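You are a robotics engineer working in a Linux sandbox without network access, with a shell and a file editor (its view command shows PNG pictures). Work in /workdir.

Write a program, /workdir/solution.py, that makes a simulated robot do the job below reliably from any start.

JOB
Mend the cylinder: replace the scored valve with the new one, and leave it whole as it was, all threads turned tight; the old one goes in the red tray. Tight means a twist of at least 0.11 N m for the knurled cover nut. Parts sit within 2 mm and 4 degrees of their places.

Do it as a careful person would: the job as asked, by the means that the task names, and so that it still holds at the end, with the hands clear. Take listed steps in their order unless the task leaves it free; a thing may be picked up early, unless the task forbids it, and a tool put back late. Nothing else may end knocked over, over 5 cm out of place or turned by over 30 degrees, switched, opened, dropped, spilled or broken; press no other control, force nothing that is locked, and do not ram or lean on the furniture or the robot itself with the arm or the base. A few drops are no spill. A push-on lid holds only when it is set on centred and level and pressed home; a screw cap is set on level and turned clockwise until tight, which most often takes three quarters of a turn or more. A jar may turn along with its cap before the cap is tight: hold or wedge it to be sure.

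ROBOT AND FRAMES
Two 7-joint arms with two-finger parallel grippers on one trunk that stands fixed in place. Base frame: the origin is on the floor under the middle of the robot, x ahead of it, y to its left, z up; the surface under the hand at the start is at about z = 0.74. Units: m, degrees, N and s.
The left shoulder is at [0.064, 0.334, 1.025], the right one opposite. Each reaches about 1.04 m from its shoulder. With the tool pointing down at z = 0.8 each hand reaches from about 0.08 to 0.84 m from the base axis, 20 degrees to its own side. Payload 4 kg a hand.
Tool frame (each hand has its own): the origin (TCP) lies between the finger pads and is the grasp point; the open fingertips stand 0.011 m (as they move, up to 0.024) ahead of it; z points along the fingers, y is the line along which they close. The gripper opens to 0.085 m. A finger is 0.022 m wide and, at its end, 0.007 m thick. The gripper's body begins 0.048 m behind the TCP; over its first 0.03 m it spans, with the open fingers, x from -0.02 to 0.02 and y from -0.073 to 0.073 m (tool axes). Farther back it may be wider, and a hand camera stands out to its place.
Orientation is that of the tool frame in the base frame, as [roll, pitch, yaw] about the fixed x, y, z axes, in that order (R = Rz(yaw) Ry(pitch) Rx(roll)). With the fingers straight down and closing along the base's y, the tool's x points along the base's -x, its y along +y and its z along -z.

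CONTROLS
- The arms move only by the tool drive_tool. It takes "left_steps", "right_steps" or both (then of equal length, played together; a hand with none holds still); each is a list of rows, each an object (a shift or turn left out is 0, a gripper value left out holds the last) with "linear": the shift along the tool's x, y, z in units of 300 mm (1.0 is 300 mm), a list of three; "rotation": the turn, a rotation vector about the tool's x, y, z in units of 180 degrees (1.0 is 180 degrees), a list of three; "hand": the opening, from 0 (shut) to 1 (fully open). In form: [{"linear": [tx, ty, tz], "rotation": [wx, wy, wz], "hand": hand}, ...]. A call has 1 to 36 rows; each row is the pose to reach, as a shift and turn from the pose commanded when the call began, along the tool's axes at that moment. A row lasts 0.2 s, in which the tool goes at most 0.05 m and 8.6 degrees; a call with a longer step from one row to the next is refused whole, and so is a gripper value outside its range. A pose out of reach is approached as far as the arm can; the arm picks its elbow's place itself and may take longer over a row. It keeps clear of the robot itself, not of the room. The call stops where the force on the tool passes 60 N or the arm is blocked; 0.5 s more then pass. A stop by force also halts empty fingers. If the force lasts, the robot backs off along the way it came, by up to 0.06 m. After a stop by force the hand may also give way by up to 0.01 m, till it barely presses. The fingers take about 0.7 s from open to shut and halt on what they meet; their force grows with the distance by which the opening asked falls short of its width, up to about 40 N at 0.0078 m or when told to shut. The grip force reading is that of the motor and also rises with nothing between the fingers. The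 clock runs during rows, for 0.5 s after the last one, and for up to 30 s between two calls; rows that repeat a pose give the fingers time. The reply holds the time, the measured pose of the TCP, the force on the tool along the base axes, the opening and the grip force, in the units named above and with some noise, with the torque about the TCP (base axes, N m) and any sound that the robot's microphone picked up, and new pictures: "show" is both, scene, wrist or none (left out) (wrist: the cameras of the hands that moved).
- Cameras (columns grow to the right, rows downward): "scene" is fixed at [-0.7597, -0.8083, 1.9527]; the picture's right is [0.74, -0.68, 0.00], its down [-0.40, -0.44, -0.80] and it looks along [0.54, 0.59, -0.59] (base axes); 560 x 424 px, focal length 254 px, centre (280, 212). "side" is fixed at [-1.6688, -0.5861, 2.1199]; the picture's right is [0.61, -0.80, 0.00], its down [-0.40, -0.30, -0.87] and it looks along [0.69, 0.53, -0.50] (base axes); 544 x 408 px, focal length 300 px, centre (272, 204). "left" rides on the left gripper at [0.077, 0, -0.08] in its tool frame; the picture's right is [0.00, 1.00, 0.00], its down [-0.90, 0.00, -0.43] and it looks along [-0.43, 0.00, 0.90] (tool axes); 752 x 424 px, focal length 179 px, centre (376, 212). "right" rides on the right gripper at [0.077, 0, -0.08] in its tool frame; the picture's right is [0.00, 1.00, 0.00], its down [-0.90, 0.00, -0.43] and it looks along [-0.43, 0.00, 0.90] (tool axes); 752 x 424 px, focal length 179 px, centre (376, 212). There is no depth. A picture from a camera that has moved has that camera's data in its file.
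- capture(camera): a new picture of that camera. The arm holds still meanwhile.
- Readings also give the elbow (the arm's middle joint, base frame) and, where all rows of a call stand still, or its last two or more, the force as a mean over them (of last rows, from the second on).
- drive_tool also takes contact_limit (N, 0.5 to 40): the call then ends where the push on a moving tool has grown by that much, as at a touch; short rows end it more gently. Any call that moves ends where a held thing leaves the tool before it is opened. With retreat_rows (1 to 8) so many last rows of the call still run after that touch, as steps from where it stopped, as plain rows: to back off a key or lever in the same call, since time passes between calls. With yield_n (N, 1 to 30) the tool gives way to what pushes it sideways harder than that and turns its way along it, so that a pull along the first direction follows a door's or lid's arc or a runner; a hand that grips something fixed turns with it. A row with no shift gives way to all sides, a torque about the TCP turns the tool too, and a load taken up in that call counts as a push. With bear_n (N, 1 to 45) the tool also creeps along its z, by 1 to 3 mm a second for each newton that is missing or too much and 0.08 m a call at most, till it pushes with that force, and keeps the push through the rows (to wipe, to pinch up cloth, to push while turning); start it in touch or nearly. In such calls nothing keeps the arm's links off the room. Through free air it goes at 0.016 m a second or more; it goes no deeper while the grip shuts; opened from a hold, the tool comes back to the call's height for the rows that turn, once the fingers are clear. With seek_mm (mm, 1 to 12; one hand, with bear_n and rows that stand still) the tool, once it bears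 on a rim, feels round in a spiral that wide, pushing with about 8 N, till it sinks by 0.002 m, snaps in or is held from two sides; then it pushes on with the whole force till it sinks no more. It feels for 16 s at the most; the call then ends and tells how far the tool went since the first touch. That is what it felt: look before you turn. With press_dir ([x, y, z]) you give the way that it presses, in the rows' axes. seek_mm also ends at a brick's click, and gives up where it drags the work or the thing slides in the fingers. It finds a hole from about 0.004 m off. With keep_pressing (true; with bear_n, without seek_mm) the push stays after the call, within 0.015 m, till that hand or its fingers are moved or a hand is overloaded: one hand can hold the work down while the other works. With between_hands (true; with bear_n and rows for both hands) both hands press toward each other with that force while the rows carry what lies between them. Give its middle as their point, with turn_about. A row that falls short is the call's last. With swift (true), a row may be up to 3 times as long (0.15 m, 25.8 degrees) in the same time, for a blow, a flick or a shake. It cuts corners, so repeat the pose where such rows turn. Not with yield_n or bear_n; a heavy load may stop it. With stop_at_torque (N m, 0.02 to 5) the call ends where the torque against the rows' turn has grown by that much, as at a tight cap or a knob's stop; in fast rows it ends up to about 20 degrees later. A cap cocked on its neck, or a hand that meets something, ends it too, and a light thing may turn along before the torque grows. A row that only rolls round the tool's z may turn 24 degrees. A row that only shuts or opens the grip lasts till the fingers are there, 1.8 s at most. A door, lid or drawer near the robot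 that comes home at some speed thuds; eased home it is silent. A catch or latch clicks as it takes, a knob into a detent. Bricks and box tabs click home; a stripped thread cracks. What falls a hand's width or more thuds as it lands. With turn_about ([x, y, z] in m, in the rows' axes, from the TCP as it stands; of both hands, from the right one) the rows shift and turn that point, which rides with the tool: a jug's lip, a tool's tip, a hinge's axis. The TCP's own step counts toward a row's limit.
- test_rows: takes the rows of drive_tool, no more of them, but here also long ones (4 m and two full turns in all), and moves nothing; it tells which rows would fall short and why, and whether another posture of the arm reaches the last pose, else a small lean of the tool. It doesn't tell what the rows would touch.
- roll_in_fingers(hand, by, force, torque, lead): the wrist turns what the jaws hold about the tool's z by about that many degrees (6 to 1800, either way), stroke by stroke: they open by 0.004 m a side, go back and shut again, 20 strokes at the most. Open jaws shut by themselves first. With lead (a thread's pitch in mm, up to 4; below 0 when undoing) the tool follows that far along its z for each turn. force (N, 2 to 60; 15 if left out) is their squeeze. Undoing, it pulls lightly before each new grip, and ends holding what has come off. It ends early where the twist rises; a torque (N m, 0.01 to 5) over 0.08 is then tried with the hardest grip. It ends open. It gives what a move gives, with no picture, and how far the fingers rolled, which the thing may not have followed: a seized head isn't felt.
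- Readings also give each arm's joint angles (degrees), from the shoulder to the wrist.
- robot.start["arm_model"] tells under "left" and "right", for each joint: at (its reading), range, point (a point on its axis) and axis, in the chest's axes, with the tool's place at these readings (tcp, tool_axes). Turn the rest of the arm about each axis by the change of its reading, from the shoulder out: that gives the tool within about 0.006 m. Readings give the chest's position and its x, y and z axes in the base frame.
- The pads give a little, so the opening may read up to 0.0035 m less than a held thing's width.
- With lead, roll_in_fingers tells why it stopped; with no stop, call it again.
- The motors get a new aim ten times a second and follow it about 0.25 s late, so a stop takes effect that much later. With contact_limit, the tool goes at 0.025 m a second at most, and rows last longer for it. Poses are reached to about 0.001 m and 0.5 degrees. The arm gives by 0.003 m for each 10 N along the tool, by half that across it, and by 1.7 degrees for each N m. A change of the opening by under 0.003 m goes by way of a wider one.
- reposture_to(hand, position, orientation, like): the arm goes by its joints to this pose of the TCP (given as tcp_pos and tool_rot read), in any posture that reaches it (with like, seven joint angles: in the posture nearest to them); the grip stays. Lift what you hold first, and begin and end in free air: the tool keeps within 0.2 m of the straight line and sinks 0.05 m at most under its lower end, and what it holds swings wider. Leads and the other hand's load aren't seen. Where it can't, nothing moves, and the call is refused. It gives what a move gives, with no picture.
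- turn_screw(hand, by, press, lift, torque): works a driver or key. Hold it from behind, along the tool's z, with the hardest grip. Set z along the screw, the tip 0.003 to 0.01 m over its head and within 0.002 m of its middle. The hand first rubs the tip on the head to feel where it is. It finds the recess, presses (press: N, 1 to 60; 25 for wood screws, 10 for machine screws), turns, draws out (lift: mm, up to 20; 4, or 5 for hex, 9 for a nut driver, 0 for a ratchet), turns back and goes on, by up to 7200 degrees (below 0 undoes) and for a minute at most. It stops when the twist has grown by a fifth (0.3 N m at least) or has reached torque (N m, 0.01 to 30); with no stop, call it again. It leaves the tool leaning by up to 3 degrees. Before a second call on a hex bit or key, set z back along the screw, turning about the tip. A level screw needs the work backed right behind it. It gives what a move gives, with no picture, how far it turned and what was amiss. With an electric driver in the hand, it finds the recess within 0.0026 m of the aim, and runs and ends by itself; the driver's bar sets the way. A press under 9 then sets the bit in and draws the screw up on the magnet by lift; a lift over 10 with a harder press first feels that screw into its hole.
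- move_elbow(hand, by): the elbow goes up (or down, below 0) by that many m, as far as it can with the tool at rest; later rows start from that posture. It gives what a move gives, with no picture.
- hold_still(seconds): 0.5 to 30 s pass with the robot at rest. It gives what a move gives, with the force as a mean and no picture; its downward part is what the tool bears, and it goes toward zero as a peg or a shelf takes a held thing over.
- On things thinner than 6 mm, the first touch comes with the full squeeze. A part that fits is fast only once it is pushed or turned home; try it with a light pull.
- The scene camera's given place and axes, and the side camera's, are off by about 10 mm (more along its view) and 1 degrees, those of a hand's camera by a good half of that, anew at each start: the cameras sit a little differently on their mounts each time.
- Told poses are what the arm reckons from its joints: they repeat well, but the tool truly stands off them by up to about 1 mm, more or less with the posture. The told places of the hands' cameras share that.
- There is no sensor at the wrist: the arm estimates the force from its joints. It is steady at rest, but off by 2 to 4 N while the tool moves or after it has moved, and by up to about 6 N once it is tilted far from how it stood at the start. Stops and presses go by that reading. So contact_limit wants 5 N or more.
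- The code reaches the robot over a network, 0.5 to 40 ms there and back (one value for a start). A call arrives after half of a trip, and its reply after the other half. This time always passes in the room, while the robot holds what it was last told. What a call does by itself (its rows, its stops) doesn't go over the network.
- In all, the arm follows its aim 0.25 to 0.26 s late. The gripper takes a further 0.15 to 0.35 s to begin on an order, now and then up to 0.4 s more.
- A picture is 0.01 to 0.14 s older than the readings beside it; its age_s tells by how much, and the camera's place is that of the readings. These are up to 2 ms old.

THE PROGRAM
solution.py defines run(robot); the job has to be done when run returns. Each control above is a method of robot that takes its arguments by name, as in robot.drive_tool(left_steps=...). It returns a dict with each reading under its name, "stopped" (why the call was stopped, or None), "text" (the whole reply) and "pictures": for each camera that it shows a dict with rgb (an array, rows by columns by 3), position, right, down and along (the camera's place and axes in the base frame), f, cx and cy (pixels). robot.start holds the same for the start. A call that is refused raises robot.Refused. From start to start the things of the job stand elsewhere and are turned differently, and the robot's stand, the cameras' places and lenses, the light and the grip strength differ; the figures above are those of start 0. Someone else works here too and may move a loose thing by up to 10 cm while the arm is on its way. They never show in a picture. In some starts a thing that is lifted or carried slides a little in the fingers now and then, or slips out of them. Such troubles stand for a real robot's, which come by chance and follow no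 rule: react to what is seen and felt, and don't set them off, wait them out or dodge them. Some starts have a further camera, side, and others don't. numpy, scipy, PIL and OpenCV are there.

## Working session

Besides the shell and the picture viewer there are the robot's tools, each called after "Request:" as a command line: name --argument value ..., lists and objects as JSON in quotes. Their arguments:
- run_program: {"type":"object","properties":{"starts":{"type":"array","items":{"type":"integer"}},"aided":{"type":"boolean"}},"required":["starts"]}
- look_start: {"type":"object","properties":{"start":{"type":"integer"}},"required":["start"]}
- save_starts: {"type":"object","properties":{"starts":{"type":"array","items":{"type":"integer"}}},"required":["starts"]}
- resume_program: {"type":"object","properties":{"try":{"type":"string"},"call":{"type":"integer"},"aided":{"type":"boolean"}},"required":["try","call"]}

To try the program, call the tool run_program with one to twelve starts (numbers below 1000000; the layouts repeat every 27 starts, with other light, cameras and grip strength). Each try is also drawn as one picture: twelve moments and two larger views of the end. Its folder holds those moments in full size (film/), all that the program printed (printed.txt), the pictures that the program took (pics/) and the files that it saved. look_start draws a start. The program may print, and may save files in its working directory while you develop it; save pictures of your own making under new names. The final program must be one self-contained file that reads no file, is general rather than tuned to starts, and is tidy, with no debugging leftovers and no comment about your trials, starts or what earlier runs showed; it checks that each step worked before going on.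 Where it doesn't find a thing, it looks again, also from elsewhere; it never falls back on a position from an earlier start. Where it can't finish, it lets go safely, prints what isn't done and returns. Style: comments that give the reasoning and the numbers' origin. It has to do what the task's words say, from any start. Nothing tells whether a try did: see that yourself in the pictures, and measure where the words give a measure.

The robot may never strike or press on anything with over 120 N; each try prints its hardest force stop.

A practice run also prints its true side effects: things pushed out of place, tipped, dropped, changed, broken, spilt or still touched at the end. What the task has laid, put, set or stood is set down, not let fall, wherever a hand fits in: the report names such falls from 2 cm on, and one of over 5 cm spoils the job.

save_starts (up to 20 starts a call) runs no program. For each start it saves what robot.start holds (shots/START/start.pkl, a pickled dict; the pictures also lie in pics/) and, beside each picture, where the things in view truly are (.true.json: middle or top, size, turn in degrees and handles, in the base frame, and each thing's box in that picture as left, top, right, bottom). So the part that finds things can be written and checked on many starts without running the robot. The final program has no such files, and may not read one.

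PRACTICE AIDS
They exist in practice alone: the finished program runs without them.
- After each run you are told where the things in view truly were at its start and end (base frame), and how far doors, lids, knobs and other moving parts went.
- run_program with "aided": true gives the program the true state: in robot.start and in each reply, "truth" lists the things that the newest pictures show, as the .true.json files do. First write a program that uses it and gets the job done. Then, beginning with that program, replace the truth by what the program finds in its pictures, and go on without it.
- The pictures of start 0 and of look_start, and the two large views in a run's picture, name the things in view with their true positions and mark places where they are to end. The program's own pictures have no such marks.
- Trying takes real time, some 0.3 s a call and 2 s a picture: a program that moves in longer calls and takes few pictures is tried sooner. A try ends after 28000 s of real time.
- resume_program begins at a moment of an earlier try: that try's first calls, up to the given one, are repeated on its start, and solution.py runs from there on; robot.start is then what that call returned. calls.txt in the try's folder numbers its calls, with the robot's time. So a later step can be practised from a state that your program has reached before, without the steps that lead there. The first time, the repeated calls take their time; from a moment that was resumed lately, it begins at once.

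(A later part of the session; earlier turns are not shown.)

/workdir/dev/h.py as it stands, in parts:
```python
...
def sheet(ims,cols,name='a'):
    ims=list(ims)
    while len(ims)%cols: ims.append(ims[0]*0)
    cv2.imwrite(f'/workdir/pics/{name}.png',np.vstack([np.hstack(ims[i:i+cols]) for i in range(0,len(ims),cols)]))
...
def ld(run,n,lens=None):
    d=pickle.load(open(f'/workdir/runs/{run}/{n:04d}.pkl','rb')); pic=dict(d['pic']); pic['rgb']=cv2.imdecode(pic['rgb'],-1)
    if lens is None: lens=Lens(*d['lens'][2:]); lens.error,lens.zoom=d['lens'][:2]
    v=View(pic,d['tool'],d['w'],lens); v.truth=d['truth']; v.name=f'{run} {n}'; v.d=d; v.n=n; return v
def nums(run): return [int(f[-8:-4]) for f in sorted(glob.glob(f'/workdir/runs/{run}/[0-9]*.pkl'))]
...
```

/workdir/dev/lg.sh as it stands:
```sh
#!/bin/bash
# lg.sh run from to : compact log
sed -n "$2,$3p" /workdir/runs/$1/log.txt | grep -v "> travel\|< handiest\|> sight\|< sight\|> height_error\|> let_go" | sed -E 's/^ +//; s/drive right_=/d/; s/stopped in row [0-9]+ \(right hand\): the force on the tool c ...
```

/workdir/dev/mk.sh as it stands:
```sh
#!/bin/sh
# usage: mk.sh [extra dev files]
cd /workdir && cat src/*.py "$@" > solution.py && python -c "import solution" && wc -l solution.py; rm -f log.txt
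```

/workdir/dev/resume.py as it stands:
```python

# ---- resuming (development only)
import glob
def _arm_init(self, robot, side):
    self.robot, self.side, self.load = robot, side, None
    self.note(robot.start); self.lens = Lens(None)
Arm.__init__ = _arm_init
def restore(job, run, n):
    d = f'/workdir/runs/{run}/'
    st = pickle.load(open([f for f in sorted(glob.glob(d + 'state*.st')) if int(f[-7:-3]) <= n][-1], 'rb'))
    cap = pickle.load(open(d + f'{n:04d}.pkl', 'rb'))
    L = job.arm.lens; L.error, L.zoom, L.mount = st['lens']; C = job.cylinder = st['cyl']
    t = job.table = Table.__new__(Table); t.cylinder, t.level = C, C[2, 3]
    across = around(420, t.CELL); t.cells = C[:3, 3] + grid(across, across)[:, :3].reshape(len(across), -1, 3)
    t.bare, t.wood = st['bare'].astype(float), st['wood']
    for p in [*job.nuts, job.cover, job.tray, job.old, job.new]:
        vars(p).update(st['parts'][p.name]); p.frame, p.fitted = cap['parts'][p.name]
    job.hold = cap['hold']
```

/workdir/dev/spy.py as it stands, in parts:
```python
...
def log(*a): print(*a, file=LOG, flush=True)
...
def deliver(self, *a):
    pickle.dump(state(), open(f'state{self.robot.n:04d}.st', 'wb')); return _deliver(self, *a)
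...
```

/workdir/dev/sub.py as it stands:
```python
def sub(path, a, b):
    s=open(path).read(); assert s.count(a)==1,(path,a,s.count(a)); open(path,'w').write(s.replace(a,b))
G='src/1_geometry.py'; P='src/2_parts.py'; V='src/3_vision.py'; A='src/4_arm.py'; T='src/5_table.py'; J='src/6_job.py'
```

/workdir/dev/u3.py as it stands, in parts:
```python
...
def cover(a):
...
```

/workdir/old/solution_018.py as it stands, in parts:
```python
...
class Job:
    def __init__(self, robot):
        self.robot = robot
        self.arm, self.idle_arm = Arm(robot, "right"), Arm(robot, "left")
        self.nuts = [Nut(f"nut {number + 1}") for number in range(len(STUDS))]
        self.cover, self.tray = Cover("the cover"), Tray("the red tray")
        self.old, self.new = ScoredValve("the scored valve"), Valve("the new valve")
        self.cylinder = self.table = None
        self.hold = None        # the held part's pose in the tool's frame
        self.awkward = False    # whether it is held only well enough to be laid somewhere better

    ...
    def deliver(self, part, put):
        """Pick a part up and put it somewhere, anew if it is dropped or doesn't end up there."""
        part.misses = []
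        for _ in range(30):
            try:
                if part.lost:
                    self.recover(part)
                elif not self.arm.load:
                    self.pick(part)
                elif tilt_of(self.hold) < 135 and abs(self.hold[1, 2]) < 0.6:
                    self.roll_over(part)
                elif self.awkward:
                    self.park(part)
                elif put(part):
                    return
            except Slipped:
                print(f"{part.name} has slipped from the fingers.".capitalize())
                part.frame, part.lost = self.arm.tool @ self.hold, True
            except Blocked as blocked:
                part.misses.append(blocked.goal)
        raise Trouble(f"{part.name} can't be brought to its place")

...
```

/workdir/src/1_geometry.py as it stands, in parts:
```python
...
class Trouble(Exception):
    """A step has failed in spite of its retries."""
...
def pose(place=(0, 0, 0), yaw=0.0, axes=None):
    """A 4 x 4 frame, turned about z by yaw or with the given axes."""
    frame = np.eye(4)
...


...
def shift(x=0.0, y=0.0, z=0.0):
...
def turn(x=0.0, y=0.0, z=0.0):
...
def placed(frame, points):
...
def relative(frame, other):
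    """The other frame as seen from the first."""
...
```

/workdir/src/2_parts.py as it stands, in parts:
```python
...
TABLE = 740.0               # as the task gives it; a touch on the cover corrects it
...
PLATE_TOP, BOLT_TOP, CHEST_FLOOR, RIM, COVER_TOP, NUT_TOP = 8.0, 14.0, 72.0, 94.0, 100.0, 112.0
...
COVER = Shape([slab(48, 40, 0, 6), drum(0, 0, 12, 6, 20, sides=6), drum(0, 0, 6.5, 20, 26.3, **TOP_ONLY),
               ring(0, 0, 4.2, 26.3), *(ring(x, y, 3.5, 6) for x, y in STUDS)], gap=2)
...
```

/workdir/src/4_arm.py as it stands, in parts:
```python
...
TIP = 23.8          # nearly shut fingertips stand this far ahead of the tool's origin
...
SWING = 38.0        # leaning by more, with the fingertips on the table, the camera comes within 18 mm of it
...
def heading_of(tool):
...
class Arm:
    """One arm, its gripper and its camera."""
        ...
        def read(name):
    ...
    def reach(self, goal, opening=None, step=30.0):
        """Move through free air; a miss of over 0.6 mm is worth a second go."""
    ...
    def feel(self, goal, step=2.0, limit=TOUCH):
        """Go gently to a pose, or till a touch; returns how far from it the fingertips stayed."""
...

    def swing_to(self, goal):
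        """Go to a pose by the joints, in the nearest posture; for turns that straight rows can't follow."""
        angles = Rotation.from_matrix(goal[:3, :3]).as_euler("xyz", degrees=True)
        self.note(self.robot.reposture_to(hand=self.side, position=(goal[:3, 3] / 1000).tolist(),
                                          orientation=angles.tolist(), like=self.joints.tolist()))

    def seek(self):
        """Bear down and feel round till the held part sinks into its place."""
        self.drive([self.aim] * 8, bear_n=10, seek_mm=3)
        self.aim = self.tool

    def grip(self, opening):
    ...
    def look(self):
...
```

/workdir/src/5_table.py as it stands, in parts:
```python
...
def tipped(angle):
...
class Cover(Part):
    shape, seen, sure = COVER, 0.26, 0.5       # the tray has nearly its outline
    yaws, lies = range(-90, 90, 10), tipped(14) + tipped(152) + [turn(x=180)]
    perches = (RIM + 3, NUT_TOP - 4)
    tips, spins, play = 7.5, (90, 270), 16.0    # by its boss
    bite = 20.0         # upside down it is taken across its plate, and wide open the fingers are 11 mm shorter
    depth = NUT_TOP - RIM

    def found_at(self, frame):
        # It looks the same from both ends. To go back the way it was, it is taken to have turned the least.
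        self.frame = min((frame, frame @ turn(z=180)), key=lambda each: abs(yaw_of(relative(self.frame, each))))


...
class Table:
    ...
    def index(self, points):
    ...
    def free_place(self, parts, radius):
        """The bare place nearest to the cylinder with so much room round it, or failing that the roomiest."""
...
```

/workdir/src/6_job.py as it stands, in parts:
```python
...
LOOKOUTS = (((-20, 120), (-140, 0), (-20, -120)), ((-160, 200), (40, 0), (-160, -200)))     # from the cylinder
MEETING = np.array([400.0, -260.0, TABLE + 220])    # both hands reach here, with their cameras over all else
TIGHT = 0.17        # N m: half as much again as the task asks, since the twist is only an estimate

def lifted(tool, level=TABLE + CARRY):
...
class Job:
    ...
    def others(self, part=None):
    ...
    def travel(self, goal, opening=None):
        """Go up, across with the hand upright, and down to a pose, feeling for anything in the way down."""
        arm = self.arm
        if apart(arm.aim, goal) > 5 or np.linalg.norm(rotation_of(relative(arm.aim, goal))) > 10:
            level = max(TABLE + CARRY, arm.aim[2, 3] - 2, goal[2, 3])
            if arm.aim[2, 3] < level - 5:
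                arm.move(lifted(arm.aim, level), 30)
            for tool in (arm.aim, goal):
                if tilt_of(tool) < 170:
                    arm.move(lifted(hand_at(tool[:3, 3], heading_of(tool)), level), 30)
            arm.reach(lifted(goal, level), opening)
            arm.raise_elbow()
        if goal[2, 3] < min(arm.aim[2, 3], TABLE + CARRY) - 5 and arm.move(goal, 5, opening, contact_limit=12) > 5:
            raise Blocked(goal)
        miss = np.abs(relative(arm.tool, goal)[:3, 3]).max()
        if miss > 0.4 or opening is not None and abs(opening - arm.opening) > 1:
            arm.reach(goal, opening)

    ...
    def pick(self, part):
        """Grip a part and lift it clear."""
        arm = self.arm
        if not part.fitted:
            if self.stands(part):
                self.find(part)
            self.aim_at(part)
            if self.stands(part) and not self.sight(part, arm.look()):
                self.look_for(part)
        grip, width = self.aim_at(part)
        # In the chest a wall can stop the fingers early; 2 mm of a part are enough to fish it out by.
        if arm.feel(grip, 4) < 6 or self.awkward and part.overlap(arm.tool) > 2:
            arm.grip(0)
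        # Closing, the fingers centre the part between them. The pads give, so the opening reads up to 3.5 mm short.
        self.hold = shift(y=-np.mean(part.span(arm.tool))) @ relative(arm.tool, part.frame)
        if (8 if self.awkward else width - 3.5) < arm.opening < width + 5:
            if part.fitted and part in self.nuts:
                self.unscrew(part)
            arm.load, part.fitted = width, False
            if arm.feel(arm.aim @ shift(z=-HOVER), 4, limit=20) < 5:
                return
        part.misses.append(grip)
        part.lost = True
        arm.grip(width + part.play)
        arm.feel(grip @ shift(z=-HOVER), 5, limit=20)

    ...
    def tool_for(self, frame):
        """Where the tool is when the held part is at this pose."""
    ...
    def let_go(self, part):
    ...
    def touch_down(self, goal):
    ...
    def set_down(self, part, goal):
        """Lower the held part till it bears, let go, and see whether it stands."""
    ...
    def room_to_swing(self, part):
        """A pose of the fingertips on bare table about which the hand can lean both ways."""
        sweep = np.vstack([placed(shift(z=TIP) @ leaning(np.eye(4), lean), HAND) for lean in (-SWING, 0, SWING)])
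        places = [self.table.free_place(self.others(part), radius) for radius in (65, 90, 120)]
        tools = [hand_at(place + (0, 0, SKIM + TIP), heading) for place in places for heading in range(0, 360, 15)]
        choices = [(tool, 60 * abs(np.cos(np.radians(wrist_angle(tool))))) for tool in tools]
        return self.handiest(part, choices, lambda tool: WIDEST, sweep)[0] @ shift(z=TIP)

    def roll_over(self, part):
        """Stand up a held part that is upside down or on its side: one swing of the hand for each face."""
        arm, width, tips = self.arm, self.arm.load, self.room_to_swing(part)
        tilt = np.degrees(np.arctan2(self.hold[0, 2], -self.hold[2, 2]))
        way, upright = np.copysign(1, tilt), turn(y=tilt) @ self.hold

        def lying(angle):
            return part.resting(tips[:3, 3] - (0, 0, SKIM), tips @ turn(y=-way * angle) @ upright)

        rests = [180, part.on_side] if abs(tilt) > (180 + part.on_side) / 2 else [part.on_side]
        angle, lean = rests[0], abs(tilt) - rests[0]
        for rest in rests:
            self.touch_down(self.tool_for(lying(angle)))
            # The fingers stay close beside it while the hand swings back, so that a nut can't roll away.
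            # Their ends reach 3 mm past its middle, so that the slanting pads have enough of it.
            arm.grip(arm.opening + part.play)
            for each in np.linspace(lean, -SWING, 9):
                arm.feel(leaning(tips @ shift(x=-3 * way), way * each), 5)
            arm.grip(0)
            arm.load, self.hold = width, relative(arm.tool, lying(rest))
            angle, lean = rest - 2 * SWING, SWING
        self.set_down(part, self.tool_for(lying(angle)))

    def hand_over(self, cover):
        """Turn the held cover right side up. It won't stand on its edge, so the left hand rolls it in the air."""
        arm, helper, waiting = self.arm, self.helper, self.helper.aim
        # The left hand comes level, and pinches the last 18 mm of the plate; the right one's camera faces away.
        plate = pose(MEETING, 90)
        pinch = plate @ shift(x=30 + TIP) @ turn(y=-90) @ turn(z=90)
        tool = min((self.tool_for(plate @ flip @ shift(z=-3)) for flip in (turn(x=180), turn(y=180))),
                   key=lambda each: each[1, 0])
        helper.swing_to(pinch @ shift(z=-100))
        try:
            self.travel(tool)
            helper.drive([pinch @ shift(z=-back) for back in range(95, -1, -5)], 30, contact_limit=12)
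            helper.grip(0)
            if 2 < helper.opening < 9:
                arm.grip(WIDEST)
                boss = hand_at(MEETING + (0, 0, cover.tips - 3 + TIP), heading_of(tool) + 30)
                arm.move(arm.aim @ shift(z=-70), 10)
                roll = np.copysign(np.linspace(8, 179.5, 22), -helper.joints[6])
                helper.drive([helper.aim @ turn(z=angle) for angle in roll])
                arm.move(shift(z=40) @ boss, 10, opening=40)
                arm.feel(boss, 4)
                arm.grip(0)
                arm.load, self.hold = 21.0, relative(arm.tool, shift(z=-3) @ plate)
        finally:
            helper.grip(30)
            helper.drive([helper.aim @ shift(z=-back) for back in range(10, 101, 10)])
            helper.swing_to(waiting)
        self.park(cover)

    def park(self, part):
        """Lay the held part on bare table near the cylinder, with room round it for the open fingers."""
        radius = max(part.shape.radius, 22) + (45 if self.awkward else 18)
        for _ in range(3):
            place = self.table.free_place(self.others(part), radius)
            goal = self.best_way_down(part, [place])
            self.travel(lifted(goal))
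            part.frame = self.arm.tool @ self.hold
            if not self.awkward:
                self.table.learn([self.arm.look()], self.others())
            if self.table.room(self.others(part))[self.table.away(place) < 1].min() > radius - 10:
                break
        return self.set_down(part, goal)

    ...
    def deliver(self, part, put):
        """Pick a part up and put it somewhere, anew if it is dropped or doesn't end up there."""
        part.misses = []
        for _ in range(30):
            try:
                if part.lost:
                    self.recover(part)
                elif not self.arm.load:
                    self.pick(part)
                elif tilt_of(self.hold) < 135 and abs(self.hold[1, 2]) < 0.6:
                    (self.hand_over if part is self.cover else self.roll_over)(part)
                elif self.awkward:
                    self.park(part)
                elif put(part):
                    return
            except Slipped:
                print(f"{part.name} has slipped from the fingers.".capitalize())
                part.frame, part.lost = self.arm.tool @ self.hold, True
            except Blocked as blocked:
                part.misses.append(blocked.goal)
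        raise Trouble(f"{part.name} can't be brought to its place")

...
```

```bash
cd /workdir && python - <<'E'
exec(open('dev/sub.py').read())
sub(J,'pinches the last 18 mm of the plate;','pinches the plate up to 4 mm from the boss;')
sub(J,'shift(x=30 + TIP)','shift(x=16 + TIP)')
sub(J,'heading_of(tool) + 30)','heading_of(tool))')
sub(J,'arm.load, self.hold = 21.0,','arm.load, self.hold = 24.0,')
E
cat > dev/r1.py <<'E'
_drive = Arm.drive
def drive(self, aims, *a, **k):
    if self.side == 'left' and len(aims) == 22:
        for i in range(0, 22, 4):
            _drive(self, aims[i:i + 4]); JOB.arm.look(); r = self.robot.last
            log('LEFT', r['left_moment'], r['left_gripper_width'], r['left_gripper_force'], r['left_joint angles'], r['left_elbow'])
    else: _drive(self, aims, *a, **k)
Arm.drive = drive
def steps(job):
    def go():
        restore(job, '019_start8', 147); job.cover.frame = pose((487.4, -445.2, 766.6), 77.1) @ turn(x=180); job.cover.fitted = False
        _rec = job.recover; n = []
        def rec(p):
            n.append(1)
            if len(n) > 1: raise Trouble('dev')
            job.arm.reach(lifted(job.arm.aim, 1050)); t = [t for t in job.robot.capture(camera='right')['truth'] if t['name'] == 'steam chest cover'][0]
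            if t['centre'][2] < 0.7 or t['tilt'] < 170: raise Trouble('dev')
            p.frame = pose(np.array(t['centre']) * 1000 + (0, 0, 13.3), t['yaw']) @ turn(x=180); p.lost = False
        job.recover = rec
        job.deliver(job.cover, job.seat)
    return [('go', go)]
Job.steps = steps
E
dev/mk.sh dev/spy.py dev/resume.py dev/r1.py
```

```text
1483 solution.py
```

Request:
resume_program --try "019_start8" --call 146 --aided true

```text
start 8: the program ran to its end; ended at 1150 s after 30 calls; force stops 0; side effects: chest cover on the floor; picture: runs/021_start8/film.png
truly, at the start (base frame, m): new valve middle [0.644, -0.336, 0.75], turned -136.0 degrees; steam chest cover middle [0.65, -0.47, 0.847], turned -90.0 degrees; knurled cover nut middle [0.617, -0.428, 0.846], turned -90.0 degrees; knurled cover nut middle [0.684, -0.428, 0.846], turned -90.0 degrees; knurled cover nut middle [0.617, -0.511, 0.846], turned -90.0 degrees; knurled cover nut middle [0.684, -0.511, 0.846], turned -90.0 degrees; worn tray top [0.645, -0.645, 0.744], turned -90.0 degrees; red tray middle [0.645, -0.645, 0.751], turned -90.0 degrees; ashpan middle [0.631, -0.104, 0.766], turned -90.0 degrees
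truly, at the end (base frame, m): new valve middle [0.644, -0.336, 0.75], turned -136.0 degrees; steam chest cover middle [0.134, -0.287, 0.013], turned 49.0 degrees; knurled cover nut middle [0.512, -0.404, 0.746], turned -58.0 degrees; knurled cover nut middle [0.554, -0.374, 0.746], turned -67.0 degrees; knurled cover nut middle [0.554, -0.566, 0.746], turned -68.0 degrees; scored valve middle [0.65, -0.475, 0.822], turned -90.0 degrees; worn tray top [0.645, -0.645, 0.744], turned -90.0 degrees; firebar middle [0.574, 0.3, 0.761], turned -90.0 degrees; firebar middle [0.596, 0.3, 0.761], turned -90.0 degrees; ashpan middle [0.631, -0.104, 0.766], turned -90.0 degrees; firebar middle [0.618, 0.3, 0.761], turned -90.0 degrees; firebar middle [0.64, 0.3, 0.761], turned -90.0 degrees; firebar middle [0.662, 0.3, 0.761], turned -90.0 degrees; firebar rest middle [0.651, 0.3, 0.752], turned -90.0 degrees
Stopped: row 1 steps farther than a row can; nothing moved. Not done: go.
```

```bash
cd /workdir; dev/lg.sh 021_start8 14 60 400 | sed 's/Mz [^ ]* //; s/ j [^ ]* [^ ]* E [^ ]* [^ ]*//' | cut -c1-190; cat > dev/v1.py <<'E'
exec(open('dev/h.py').read())
run=sys.argv[1]
sheet([cv2.resize(np.ascontiguousarray(ld(run,n).rgb[:,150:600,::-1]),None,fx=1,fy=1) for n in nums(run)[:6]],3)
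E
python dev/v1.py 021_start8
```

```text
#6 d3 [487.3,-445.7,789.4] [180,0.1,77.3] F [0,0.6,-1.1] w 85.1 0.1 T steam [487,-446,753] -103 180
< aim_at = [<487.4 -445.2 765.6 y77.1 t180> 80.00]
#7 d8 contac=8 [487,-444.9,765.7] [-179.9,0.1,77.3] F [1.6,-0.8,-3.3] w 85.1 0.1 T steam [487,-446,753] -103 180
#8 d1 [487.1,-445,766] [179.9,0.1,76.9] F [0.5,-0.2,-2.2] w 79.9 42.6 T steam [487,-446,753] -103 180
#9 d8 contac=20 [487.3,-445.2,790] [180,0.1,76.9] F [0,-1.2,-8.1] w 79.9 43.1 T steam [487,-446,777] -103 180
> hand_over the cover
#10 repos positi=[0.4,-0.12019999999999999,0.96] orient=[-90,-1.2722218725854067e-14,180] like=[18,4.9,5.5,91.4,-0.5,83.6,167.4] [487.3,-445.2,789.9] [180,0.1,76.9] F [0.2,-0.1,-6.7] w 79.9 
#11 d8 [487.6,-444.8,962.7] [180,0.1,76.9] F [1.5,-0.2,-8.2] w 79.9 43.9 T steam [487,-446,950] -103 180
#12 d22 [400,-260.2,962.1] [179.8,0.2,-90.3] F [1.3,0.1,-5.8] w 79.9 43.6 T steam [400,-260,949] 90 180
#13 drive left_s=20 contac=12 [399.8,-260.2,961.9] [179.8,0.2,-90.3] F [1.9,1.6,-7.4] w 79.9 43.3 T steam [400,-260,949] 90 180
#14 drive left_s=1 [399.9,-260.1,962.3] [179.7,0.3,-90.2] F [0.9,1.3,-4.7] w 79.9 43.5 T steam [400,-260,950] 90 180
#15 d1 [400,-260.1,962.4] [179.7,0.3,-90.2] F [-0.2,0.5,-2.4] w 85.1 0.1 T steam [400,-260,949] 90 179
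#16 d9 [400.2,-260.4,1032.3] [179.7,0.3,-90.2] F [-0.3,0.2,-3.6] w 85.1 0.1 T steam [400,-260,949] 90 179
#17 drive left_s=4 [400.2,-260.4,1032.3] [179.7,0.3,-90.2] F [0.5,-0.6,-3.5] w 85.1 0.1 T steam [394,-260,950] 90 148
#18 capture T steam [394,-260,950] 90 148
LEFT [0.58,0.16,-0.36] 0.0059 43.1 [-6.1,88.7,-73.8,110.3,50.2,-20.9,99.9] [0.4771,0.3851,1.0401]
#19 drive left_s=4 [400.2,-260.5,1032.3] [179.7,0.3,-90.2] F [0.8,-0.3,-3.3] w 85.1 0 T steam [390,-260,955] 90 115
#20 capture T steam [390,-260,955] 90 115
LEFT [0.57,-0.11,-0.55] 0.0059 43.1 [-7,93.6,-78.9,110.6,37.6,-17.1,83.2] [0.476,0.392,1.005]
#21 drive left_s=4 [400.2,-260.4,1032.3] [179.7,0.3,-90.2] F [2,-0.8,-3.5] w 85.1 0.1 stopped in row 4 (left hand): the held thing left the tool; the commanded pose is now the measured one T
#22 capture T knurled [512,-404,746] -58 0
LEFT [0.47,-0.09,-0.28] 0 35 [-7.4,97.8,-83.3,110.2,24,-13.8,67.2] [0.4729,0.395,0.974]
#23 drive left_s=4 [400.2,-260.4,1032.3] [179.7,0.3,-90.2] F [1.6,-0.3,-3.5] w 85.1 0.1 stopped in row 1 (left hand): the held thing left the tool; the commanded pose is now the measured one
#24 capture T knurled [512,-404,746] -58 0
LEFT [0.58,-0.04,-0.28] 0 35.6 [-7.4,97.8,-83.2,110.2,24.2,-13.8,67.1] [0.4729,0.395,0.974]
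#26 drive left_s=1 [400.2,-260.4,1032.3] [179.7,0.3,-90.2] F [1.7,-0.5,-3.7] w 85.1 0.1 T knurled [512,-404,746] -58 0
#27 drive left_s=10 [400.2,-260.4,1032.3] [179.7,0.3,-90.2] F [1.7,0.6,-2.8] w 85.1 0.1 T knurled [512,-404,746] -58 0
#28 repos positi=[0.4001,0.2497,1.1002] orient=[-180,0.1000000000000065,-179.9] like=[-22.8,98.9,-82.5,119.5,26.6,-7.6,66.7] [400.2,-260.4,1032.3] [179.7,0.3,-90.2] F [-0.1,1.3,-3.8] w 85.1 
> stand_clear 
#29 d1 [400.2,-260.4,1032.3] [179.7,0.3,-90.2] F [-0.3,1.4,-3.7] w 85.1 0.1 T knurled [512,-404,746] -58 0
#30 d3 [400.2,-260.4,1040.1] [179.7,0.3,-90.2] F [0.4,0.9,-3] w 85.1 0 T knurled [512,-404,746] -58 0
cpu 1.127174139
```

View /workdir/pics/a.png

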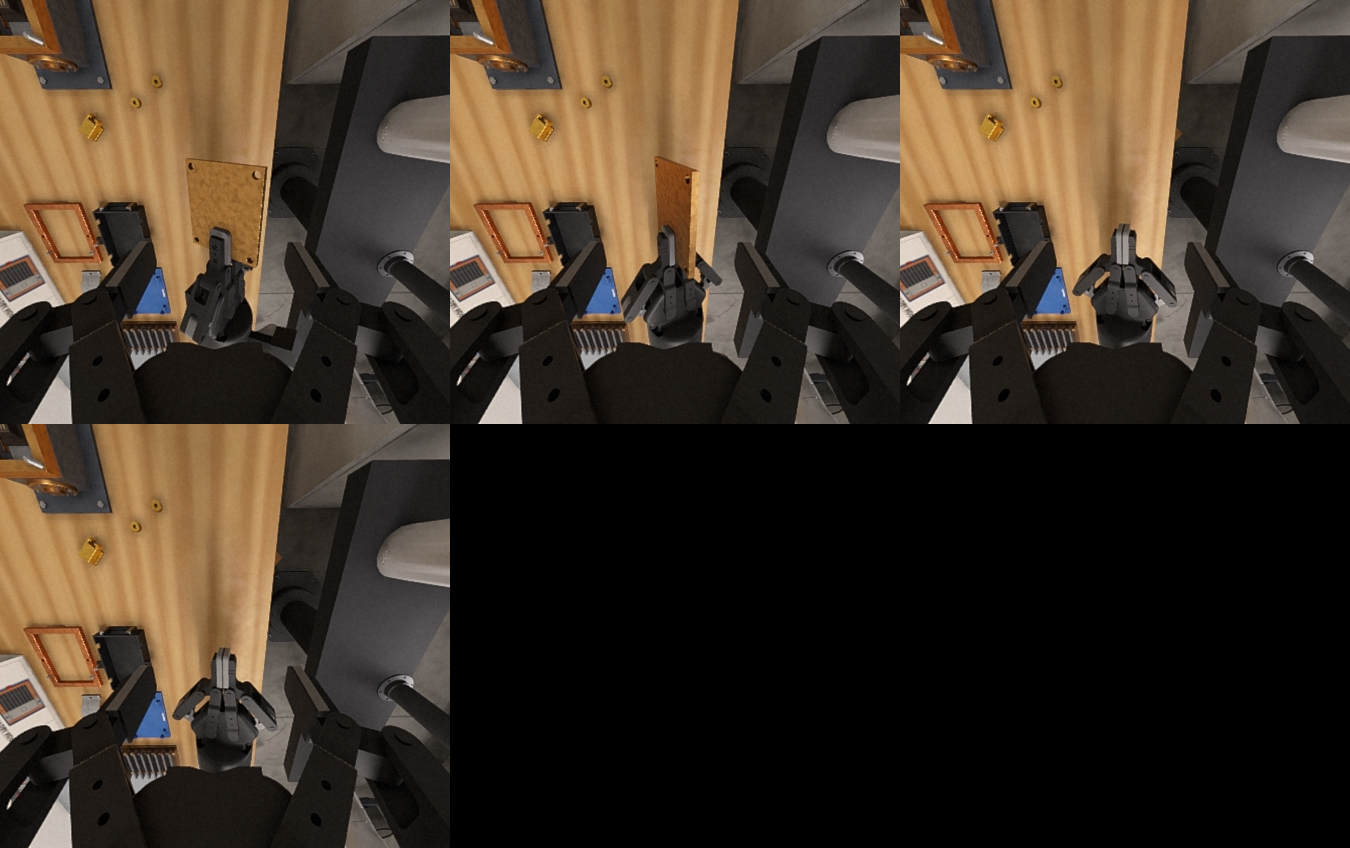

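```bash
cd /workdir && python - <<'E'
exec(open('dev/sub.py').read())
s=open(J).read()
a=s.index('    def hand_over('); b=s.index('    def park(self, part)')
s=s[:a]+'''    def fold_down(self, cover, on_edge, axis):
        """The cover won't stay on its edge, so it is shut like a book's lid, swivelling in a light grip."""
        arm = self.arm
        self.touch_down(self.tool_for(on_edge))
        hinge = min(placed(on_edge, COVER.corners), key=lambda corner: corner[2])
        start, pads = arm.aim, placed(arm.aim, (0, 0, 5))
        for angle in range(10, 91, 10):
            fold = pose(hinge) @ turn(*axis * angle) @ pose(-hinge)
            arm.feel(pose(placed(fold, pads) - pads) @ start, 4, limit=15)
        cover.frame, cover.lost = fold @ on_edge, True
        self.let_go(cover)

'''+s[b:]
s=s.replace('helper','idle_arm')
open(J,'w').write(s)
sub(J,'(self.hand_over if part is self.cover else self.roll_over)(part)','self.roll_over(part)')
sub(J,'''MEETING = np.array([400.0, -260.0, TABLE + 220])    # both hands reach here, with their cameras over all else
''','')
sub(J,'''            arm.grip(0)
            arm.load, self.hold = width, relative(arm.tool, lying(rest))
            angle, lean = rest - 2 * SWING, SWING
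        self.set_down(part, self.tool_for(lying(angle)))
''','''            arm.grip(width - 2 if part is self.cover else 0)    # 2 mm short, the fingers squeeze with 10 N
            arm.load, self.hold = width, relative(arm.tool, lying(rest))
            angle, lean = rest - 2 * SWING, SWING
        if part is self.cover:
            self.fold_down(part, lying(angle), way * tips[:3, 1])
        else:
            self.set_down(part, self.tool_for(lying(angle)))
''')
sub(J,'''        places = [self.table.free_place(self.others(part), radius) for radius in (65, 90, 120)]
''','''        size = max(part.shape.radius, 22)
        places = [self.table.free_place(self.others(part), size + room) for room in (45, 70, 100)]
''')
s=open(A).read(); a=s.index('    def swing_to('); b=s.index('    def seek('); open(A,'w').write(s[:a]+s[b:])
sub(T,'''    perches = (RIM + 3, NUT_TOP - 4)
''','''    perches = (RIM + 3, NUT_TOP - 4)
    on_side = 180.0     # it has no side to lie on
''')
E
python - <<'E'
s=open('/workdir/dev/r1.py').read(); open('/workdir/dev/r1.py','w').write(s[s.index('def steps'):].replace("if len(n) > 1:","if len(n) > 3:").replace("if t['centre'][2] < 0.7 or t['tilt'] < 170: raise Trouble('dev')","if t['centre'][2] < 0.7: raise Trouble('dev')\n            if t['tilt'] < 170: return _rec(p)"))
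E
dev/mk.sh dev/spy.py dev/resume.py dev/r1.py
```

```text
1457 solution.py
```

Request:
resume_program --try "019_start8" --call 146 --aided true

```text
start 8: the program ran to its end; ended at 1499 s after 220 calls; force stops 0; side effects: none; picture: runs/022_start8/film.png
truly, at the start (base frame, m): new valve middle [0.644, -0.336, 0.75], turned -136.0 degrees; steam chest cover middle [0.65, -0.47, 0.847], turned -90.0 degrees; knurled cover nut middle [0.617, -0.428, 0.846], turned -90.0 degrees; knurled cover nut middle [0.684, -0.428, 0.846], turned -90.0 degrees; knurled cover nut middle [0.617, -0.511, 0.846], turned -90.0 degrees; knurled cover nut middle [0.684, -0.511, 0.846], turned -90.0 degrees; worn tray top [0.645, -0.645, 0.744], turned -90.0 degrees; red tray middle [0.645, -0.645, 0.751], turned -90.0 degrees; ashpan middle [0.631, -0.104, 0.766], turned -90.0 degrees
truly, at the end (base frame, m): new valve middle [0.644, -0.336, 0.75], turned -136.0 degrees; steam chest cover middle [0.482, -0.303, 0.753], turned -74.0 degrees; knurled cover nut middle [0.512, -0.404, 0.746], turned -58.0 degrees; knurled cover nut middle [0.554, -0.374, 0.746], turned -67.0 degrees; knurled cover nut middle [0.554, -0.566, 0.746], turned -68.0 degrees; scored valve middle [0.65, -0.475, 0.822], turned -90.0 degrees; worn tray top [0.645, -0.645, 0.744], turned -90.0 degrees; firebar middle [0.574, 0.3, 0.761], turned -90.0 degrees; firebar middle [0.596, 0.3, 0.761], turned -90.0 degrees; ashpan middle [0.631, -0.104, 0.766], turned -90.0 degrees; firebar middle [0.618, 0.3, 0.761], turned -90.0 degrees; firebar middle [0.64, 0.3, 0.761], turned -90.0 degrees; firebar middle [0.662, 0.3, 0.761], turned -90.0 degrees; firebar rest middle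 [0.651, 0.3, 0.752], turned -90.0 degrees
The cover has slipped from the fingers.
The cover has slipped from the fingers.
The cover has slipped from the fingers.
The cover has slipped from the fingers.
Stopped: dev. Not done: go.
```

```bash
cd /workdir; grep -n "> recover\|> roll_over\|> fold\|> seat" runs/022_start8/log.txt; n=$(grep -n "> fold_down" runs/022_start8/log.txt | head -1 | cut -d: -f1); m=$(awk -v n=$n 'NR>n && /> recover/{print NR; exit}' runs/022_start8/log.txt); dev/lg.sh 022_start8 $((m-24)) $m 300 | sed 's/Mz [^ ]* //' | cut -c1-170
```

```text
40:  > roll_over the cover
65:   > fold_down the cover <417.7 -456.5 788.3 y-105.4 t104.0> [-1.0, 0.3, -0.0]
98:  > recover the cover
228:  > roll_over the cover
251:   > fold_down the cover <463.0 -240.5 788.5 y-76.3 t104.0> [-1.0, -0.3, 0.0]
286:  > roll_over the cover
312:   > fold_down the cover <469.7 -265.2 788.4 y-73.8 t104.0> [1.0, 0.3, -0.0]
#46 d5 [417.9,-458.2,905.2] [179.7,22.6,75] F [0.7,-0.3,-7.4] w 79.9 6.7 j 13.8 65 E 224 -311 T steam [415,-469,886] -105 117
#47 d4 [417.6,-457.7,904.2] [179.6,37.9,74.9] F [1.8,0.6,-6.3] w 79.9 7 j 17.6 49.1 E 261 -262 T steam [414,-473,889] -106 101
#48 d3 contac=8 [417.8,-458.1,905.4] [179.6,37.8,74.8] F [1.8,0.7,-7.5] w 79.9 6.7 j 17.6 49.3 E 261 -262 T steam [414,-473,890] -107 101
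#49 d5 contac=12 [417.5,-458.5,890.9] [179.6,37.9,74.8] F [1.3,0.9,-6.7] w 79.9 6.3 j 17.5 47.9 E 270 -259 T steam [414,-473,875] -106 101
#50 d5 contac=12 [417.3,-458.5,876.7] [179.6,37.9,74.8] F [2.2,1.2,-7.3] w 79.9 7 j 17.5 46.6 E 281 -254 T steam [413,-473,861] -106 101
#51 d5 contac=12 [418.2,-458,862.5] [179.6,37.9,74.9] F [0.2,1.7,-5.8] w 79.9 6.5 j 17.5 45.3 E 290 -251 T steam [414,-473,847] -106 101
#52 d5 contac=12 [417.7,-457.9,847.9] [179.6,37.9,74.8] F [2.4,-0.9,-6.2] w 79.9 6.3 j 17.6 43.9 E 301 -248 T steam [414,-473,833] -106 101
#53 d5 contac=12 [417.2,-458.5,833.1] [179.6,37.9,74.8] F [2.1,0.4,-6.9] w 79.9 6.8 j 17.7 42.5 E 312 -244 T steam [413,-473,818] -106 101
#54 d4 contac=12 [417.3,-458.2,824.1] [179.6,37.8,74.8] F [0,0.6,-6.2] w 79.9 6.7 j 17.7 41.6 E 319 -241 T steam [413,-473,808] -106 101
#55 d5 contac=8 [417.1,-457.8,817.7] [179.6,37.9,74.8] F [2.2,0.3,-7.4] w 79.9 6 j 17.7 41 E 323 -239 T steam [413,-473,802] -106 101
#56 d5 contac=8 [416.9,-457.7,812.6] [179.6,37.9,74.8] F [3.2,-0.3,-8.5] w 79.9 6.8 j 17.8 40.5 E 326 -237 T steam [413,-473,797] -106 101
#57 d5 contac=8 [416.9,-458.2,807.4] [179.6,37.9,74.8] F [3.1,-1.7,-7.4] w 79.9 6.6 j 17.8 40.1 E 329 -236 T steam [413,-473,792] -106 101
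#58 d5 contac=8 [417.2,-457.6,801.2] [179.6,37.9,74.9] F [2.2,0.9,-6.1] w 79.9 6 j 17.8 39.5 E 335 -234 T steam [413,-473,786] -106 101
#59 d5 contac=8 [416.9,-459.2,799.5] [179.8,38,74.9] F [1.5,-0.1,-6.5] w 79.9 6.3 j 17.8 39.5 E 336 -235 TOUCHnow l T steam [413,-474,785] -105 104
#60 d5 contac=15 [420.1,-449.7,800.8] [179.7,38,74.8] F [1.2,0.5,-7.8] w 79.9 6.1 j 17.3 39.2 E 335 -231 T steam [416,-465,786] -105 104
#61 d5 contac=15 [421.7,-439.6,800.8] [179.8,38,74.8] F [1.9,1,-6.8] w 79.9 6.7 j 16.7 38.8 E 334 -227 T steam [418,-455,786] -105 104
#62 d5 contac=15 [424.8,-430.8,799.5] [179.8,38.1,74.8] F [2.1,-1.2,-2] w 79.9 6.7 j 16.1 38.5 E 335 -223 T steam [421,-446,785] -105 104
#63 d5 contac=15 [426.9,-422.5,796.7] [179.6,38.2,74.7] F [1.7,-0.1,1.6] w 79.9 6.9 j 15.8 37.7 E 336 -216 T steam [423,-439,787] -105 95
#64 d5 contac=15 [428.7,-417.4,790.1] [179.5,38.2,74.7] F [2.1,1.1,-6.4] w 79.9 6.4 j 15.5 36.9 E 340 -212 stopped in row 4 (right hand): the held thing left the tool; th
#65 d5 [428.1,-417.1,878.2] [179.5,38.2,74.7] F [2.9,1.9,-7.4] w 79.9 6.3 j 14.5 43.5 E 284 -240 T steam [424,-434,878] 76 87
#66 d5 [428.6,-417.2,964.4] [179.5,38.2,74.7] F [3.3,0.6,-6.8] w 79.9 6.6 j 13.9 50.4 E 232 -263 T steam [424,-434,964] 76 87
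#67 d5 [428.3,-416.9,1050.4] [179.6,38.3,74.7] F [1.2,1.4,-7.2] w 79.9 6.4 j 13.6 57.3 E 193 -278 T steam [424,-434,1050] 76 87
#68 d3 contac=8 [428.3,-416.9,1050.3] [179.6,38.3,74.7] F [0.8,1.2,-7] w 79.9 6.4 j 13.6 57.3 E 193 -278 T steam [424,-434,1050] 76 87
#69 capture T steam [424,-434,1050] 76 87
> recover the cover
```

```bash
cd /workdir && grep -h "left the tool" runs/01[3-9]*/log.txt | grep -o " w [0-9.]* " | sort | uniq -c; python - <<'E'
exec(open('dev/sub.py').read())
s=open(J).read()
a=s.index('    def fold_down('); b=s.index('    def park(self, part)')
open(J,'w').write(s[:a]+s[b:])
sub(J,'''            arm.grip(width - 2 if part is self.cover else 0)    # 2 mm short, the fingers squeeze with 10 N
            arm.load, self.hold = width, relative(arm.tool, lying(rest))
            angle, lean = rest - 2 * SWING, SWING
        if part is self.cover:
            self.fold_down(part, lying(angle), way * tips[:3, 1])
        else:
            self.set_down(part, self.tool_for(lying(angle)))
''','''            arm.grip(0)
            arm.load, self.hold = width, relative(arm.tool, lying(rest))
            # What the swing leaves short of the next face, it tips by its own weight.
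            angle = max(rest - 2 * SWING, next_rest)
            lean = rest - angle - SWING
        self.set_down(part, self.tool_for(lying(angle)))
''')
sub(J,'''        for rest in rests:
''','''        for rest, next_rest in zip(rests, rests[1:] + [0]):
''')
sub(T,'''    on_side = 180.0     # it has no side to lie on
''','')
sub(T,'''    yaws, lies = range(-90, 90, 10), tipped(14) + tipped(152) + [turn(x=180)]
''','''    on_side = 154.0     # propped on its boss and one end
    yaws, lies = range(-90, 90, 10), tipped(14) + tipped(on_side) + [turn(x=180)]
''')
E
dev/mk.sh dev/spy.py dev/resume.py dev/r1.py
```

```text
     26  w 0.0 
1444 solution.py
```

Request:
resume_program --try "019_start8" --call 146 --aided true

```text
start 8: the program ran to its end; ended at 1568 s after 310 calls; force stops 0; side effects: none; picture: runs/023_start8/film.png
truly, at the start (base frame, m): new valve middle [0.644, -0.336, 0.75], turned -136.0 degrees; steam chest cover middle [0.65, -0.47, 0.847], turned -90.0 degrees; knurled cover nut middle [0.617, -0.428, 0.846], turned -90.0 degrees; knurled cover nut middle [0.684, -0.428, 0.846], turned -90.0 degrees; knurled cover nut middle [0.617, -0.511, 0.846], turned -90.0 degrees; knurled cover nut middle [0.684, -0.511, 0.846], turned -90.0 degrees; worn tray top [0.645, -0.645, 0.744], turned -90.0 degrees; red tray middle [0.645, -0.645, 0.751], turned -90.0 degrees; ashpan middle [0.631, -0.104, 0.766], turned -90.0 degrees
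truly, at the end (base frame, m): new valve middle [0.644, -0.336, 0.75], turned -136.0 degrees; steam chest cover middle [0.421, -0.462, 0.753], turned -105.0 degrees; knurled cover nut middle [0.512, -0.404, 0.746], turned -58.0 degrees; knurled cover nut middle [0.554, -0.374, 0.746], turned -67.0 degrees; knurled cover nut middle [0.554, -0.566, 0.746], turned -68.0 degrees; knurled cover nut middle [0.523, -0.514, 0.746], turned -53.0 degrees; scored valve middle [0.65, -0.475, 0.822], turned -90.0 degrees; worn tray top [0.645, -0.645, 0.744], turned -90.0 degrees; firebar middle [0.574, 0.3, 0.761], turned -90.0 degrees; firebar middle [0.596, 0.3, 0.761], turned -90.0 degrees; firebar middle [0.618, 0.3, 0.761], turned -90.0 degrees; red tray middle [0.645, -0.645, 0.751], turned -90.0 degrees; firebar middle [0.64, 0.3, 0.761], turned -90.0 degrees; firebar middle [0.662, 0.3, 0.761], turned -90.0 degrees; firebar rest middle [0.651, 0.3, 0.752], turned -90.0 degrees
The cover has slipped from the fingers.
Stopped: dev. Not done: go.
```

```bash
cd /workdir; dev/lg.sh 023_start8 1 900 300 | grep "^> recover\|^> roll_over\|^> seat\| d1 \|TOUCH\|stopped" | sed 's/Mz [^ ]* //' | cut -c1-170 | head -50
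```

```text
#8 d1 [487.2,-445.6,765.7] [179.8,0,77.3] F [0.5,-0.2,-2.2] w 79.5 43.4 j -11.8 79.4 E 314 -446 T steam [487,-446,753] -103 180
> roll_over the cover
#14 d20 contac=8 [414.5,-469.1,765.6] [180,0,75.1] F [-0.7,-0.7,-4.3] w 79.5 43.7 j -10.6 82.1 E 279 -459 TOUCHnow T steam [414,-470,753] -105 180
#15 d1 [414.6,-469.2,765.8] [180,0,75.1] F [0.8,0.1,-2.2] w 85.1 0.1 j -10.6 82.1 E 279 -459 T steam [414,-470,753] -105 180
#28 d1 [411.5,-479.5,767.5] [179.9,-37.8,74.9] F [0.2,-1.4,-4.7] w 79.9 43.5 j -11.7 146.6 E 236 -600 T steam [414,-470,753] -105 180
#49 d5 contac=8 [413.3,-472.7,774.7] [179.7,-11.5,75] F [0,-0.9,-4] w 79.9 43.6 j -6.6 118.5 E 263 -483 TOUCHnow l T steam [414,-470,757] -105 154
#50 d1 [413.4,-472.7,774.8] [179.7,-11.5,75] F [0.4,-0.7,-2.1] w 85.1 0 j -6.7 118.5 E 263 -483 T steam [412,-477,753] -105 179
#63 d1 [411.2,-480.3,767.8] [179.7,-38.3,75.3] F [-0.3,0.3,-2.2] w 79.9 43.9 j -13 145.9 E 232 -604 T steam [412,-477,753] -105 180
#84 d1 [416.9,-459.4,794.8] [-179.9,37.7,75.3] F [2,-0.6,-2] w 85.1 0.1 j 14.5 37 E 340 -248 T steam [399,-505,757] -101 152
#101 d1 [397.8,-510.2,766] [-179.9,-0.3,82.8] F [1.2,-0.9,-3.1] w 79.9 43.1 j 11.5 127.1 E 297 -423 T steam [398,-510,753] -97 180
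> roll_over the cover
#108 d19 contac=8 [414.2,-468.6,766.1] [179.8,-0.3,75] F [-1.1,0.4,-4.8] w 79.9 43.4 j 10.7 112.4 E 303 -397 TOUCHnow T steam [414,-469,753] -105 180
#109 d1 [414.3,-468.7,766.2] [179.8,-0.3,74.9] F [-0.4,0.9,-2.9] w 85.1 0.1 j 10.7 112.4 E 303 -397 T steam [414,-469,753] -105 180
#120 d1 [411,-480.5,767.3] [-179.9,-38.3,74.6] F [-0.5,0.1,-2.5] w 79.9 43.2 j -13.4 145.2 E 232 -607 T steam [414,-468,753] -105 180
#141 d5 contac=8 [412.9,-473,775.6] [-179.9,-12.2,74.9] F [-1.6,0.9,-4.9] w 79.9 43.6 j 1.4 127.6 E 276 -465 TOUCHnow l T steam [414,-468,757] -105 154
#142 d1 [413.5,-474,775.8] [-179.9,-12.2,74.9] F [-1.5,-0.5,-1.9] w 85.1 0.1 j 1.4 127.6 E 275 -465 T steam [413,-475,753] -103 180
#153 d1 [411.6,-480.5,767.1] [-180,-38.3,74.7] F [-1.2,1,-3.4] w 80.7 43 j -11.8 146.5 E 237 -602 T steam [413,-475,753] -103 180
#174 d1 [417.2,-460.6,795.3] [178.9,37.7,74.2] F [2,0.1,-2.2] w 85.1 0.1 j 17.1 37.5 E 339 -237 T steam [405,-509,757] -105 155
#190 d1 [402.4,-515.4,765.4] [179.9,0.1,75.7] F [0.4,1.5,-2] w 79.5 43.2 j 12.4 120.8 E 300 -422 T steam [403,-516,753] -104 180
> roll_over the cover
#197 d20 contac=8 [414.9,-469.1,765.5] [-180,-0.1,75] F [0.5,0.1,-4.7] w 79.5 43.6 j 11.5 112.6 E 305 -393 TOUCHnow T steam [415,-469,753] -105 180
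#198 d1 [415.2,-469.3,765.7] [-179.9,0.2,75] F [0.3,0.9,-3.4] w 85.1 0 j 11.9 112.2 E 306 -391 T steam [415,-469,753] -105 180
#209 d1 [417.5,-457.5,767.1] [-180,38,75.2] F [1.1,0.6,-2] w 79.9 43.9 j 22.4 41 E 356 -209 T steam [415,-469,753] -105 180
#230 d5 contac=8 [415.2,-464,774.6] [179.8,12,75.2] F [0.1,-0.4,-5.1] w 79.9 43 j 10.5 74.8 E 309 -350 TOUCHnow l T steam [414,-468,757] -105 154
#231 d1 [416.1,-465,775] [179.8,12,75.2] F [0.2,-0.6,-3.1] w 85.1 0 j 10.5 75 E 310 -351 T steam [417,-461,754] -105 176
#241 d1 [418,-457.5,767.1] [180,38.1,74.8] F [1.9,0.2,-2.3] w 79.9 43.3 j 30.3 50.2 E 352 -179 T steam [417,-462,753] -105 180
#261 d1 [412.7,-478,795] [-179.8,-38,74.9] F [-1.2,0,-3.7] w 85.1 0.1 j 7.5 156.2 E 279 -540 T steam [421,-422,756] -103 162
#280 d1 [424.1,-417.9,765.9] [179.8,0.2,77.1] F [0,-1.7,-3.1] w 79.9 43.5 j 2.8 94.2 E 302 -385 T steam [424,-418,753] -103 180
> roll_over the cover
#288 d19 contac=8 [414.2,-468.2,766.1] [179.9,0.2,74.8] F [-1.8,-1.3,-5.4] w 79.9 43.2 j 4.5 101.9 E 297 -412 TOUCHnow T steam [414,-469,753] -106 180
#289 d1 [415.3,-469.1,766.1] [179.9,0.2,74.8] F [0,-0.5,-2.7] w 85.1 0 j 4.4 102 E 297 -414 T steam [415,-469,753] -106 180
#300 d1 [417.8,-457.2,767.4] [-179.8,37.9,75.1] F [0.5,-0.6,-3.4] w 79.9 43.3 j 22.1 41.4 E 356 -210 T steam [415,-469,753] -106 180
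#306 d4 [415.9,-464.4,905.1] [179.8,12,74.8] F [-0.5,-0.3,-3.8] w 0 32.6 j 9.1 79.6 E 206 -345 stopped in row 4 (right hand): the held thing left the tool; the commanded 
#307 d1 [415.9,-464.4,905.1] [179.8,12,74.8] F [-0.4,-0.5,-3.2] w 8.1 0.1 j 9.1 79.6 E 206 -345 T steam [421,-462,753] -105 180
```

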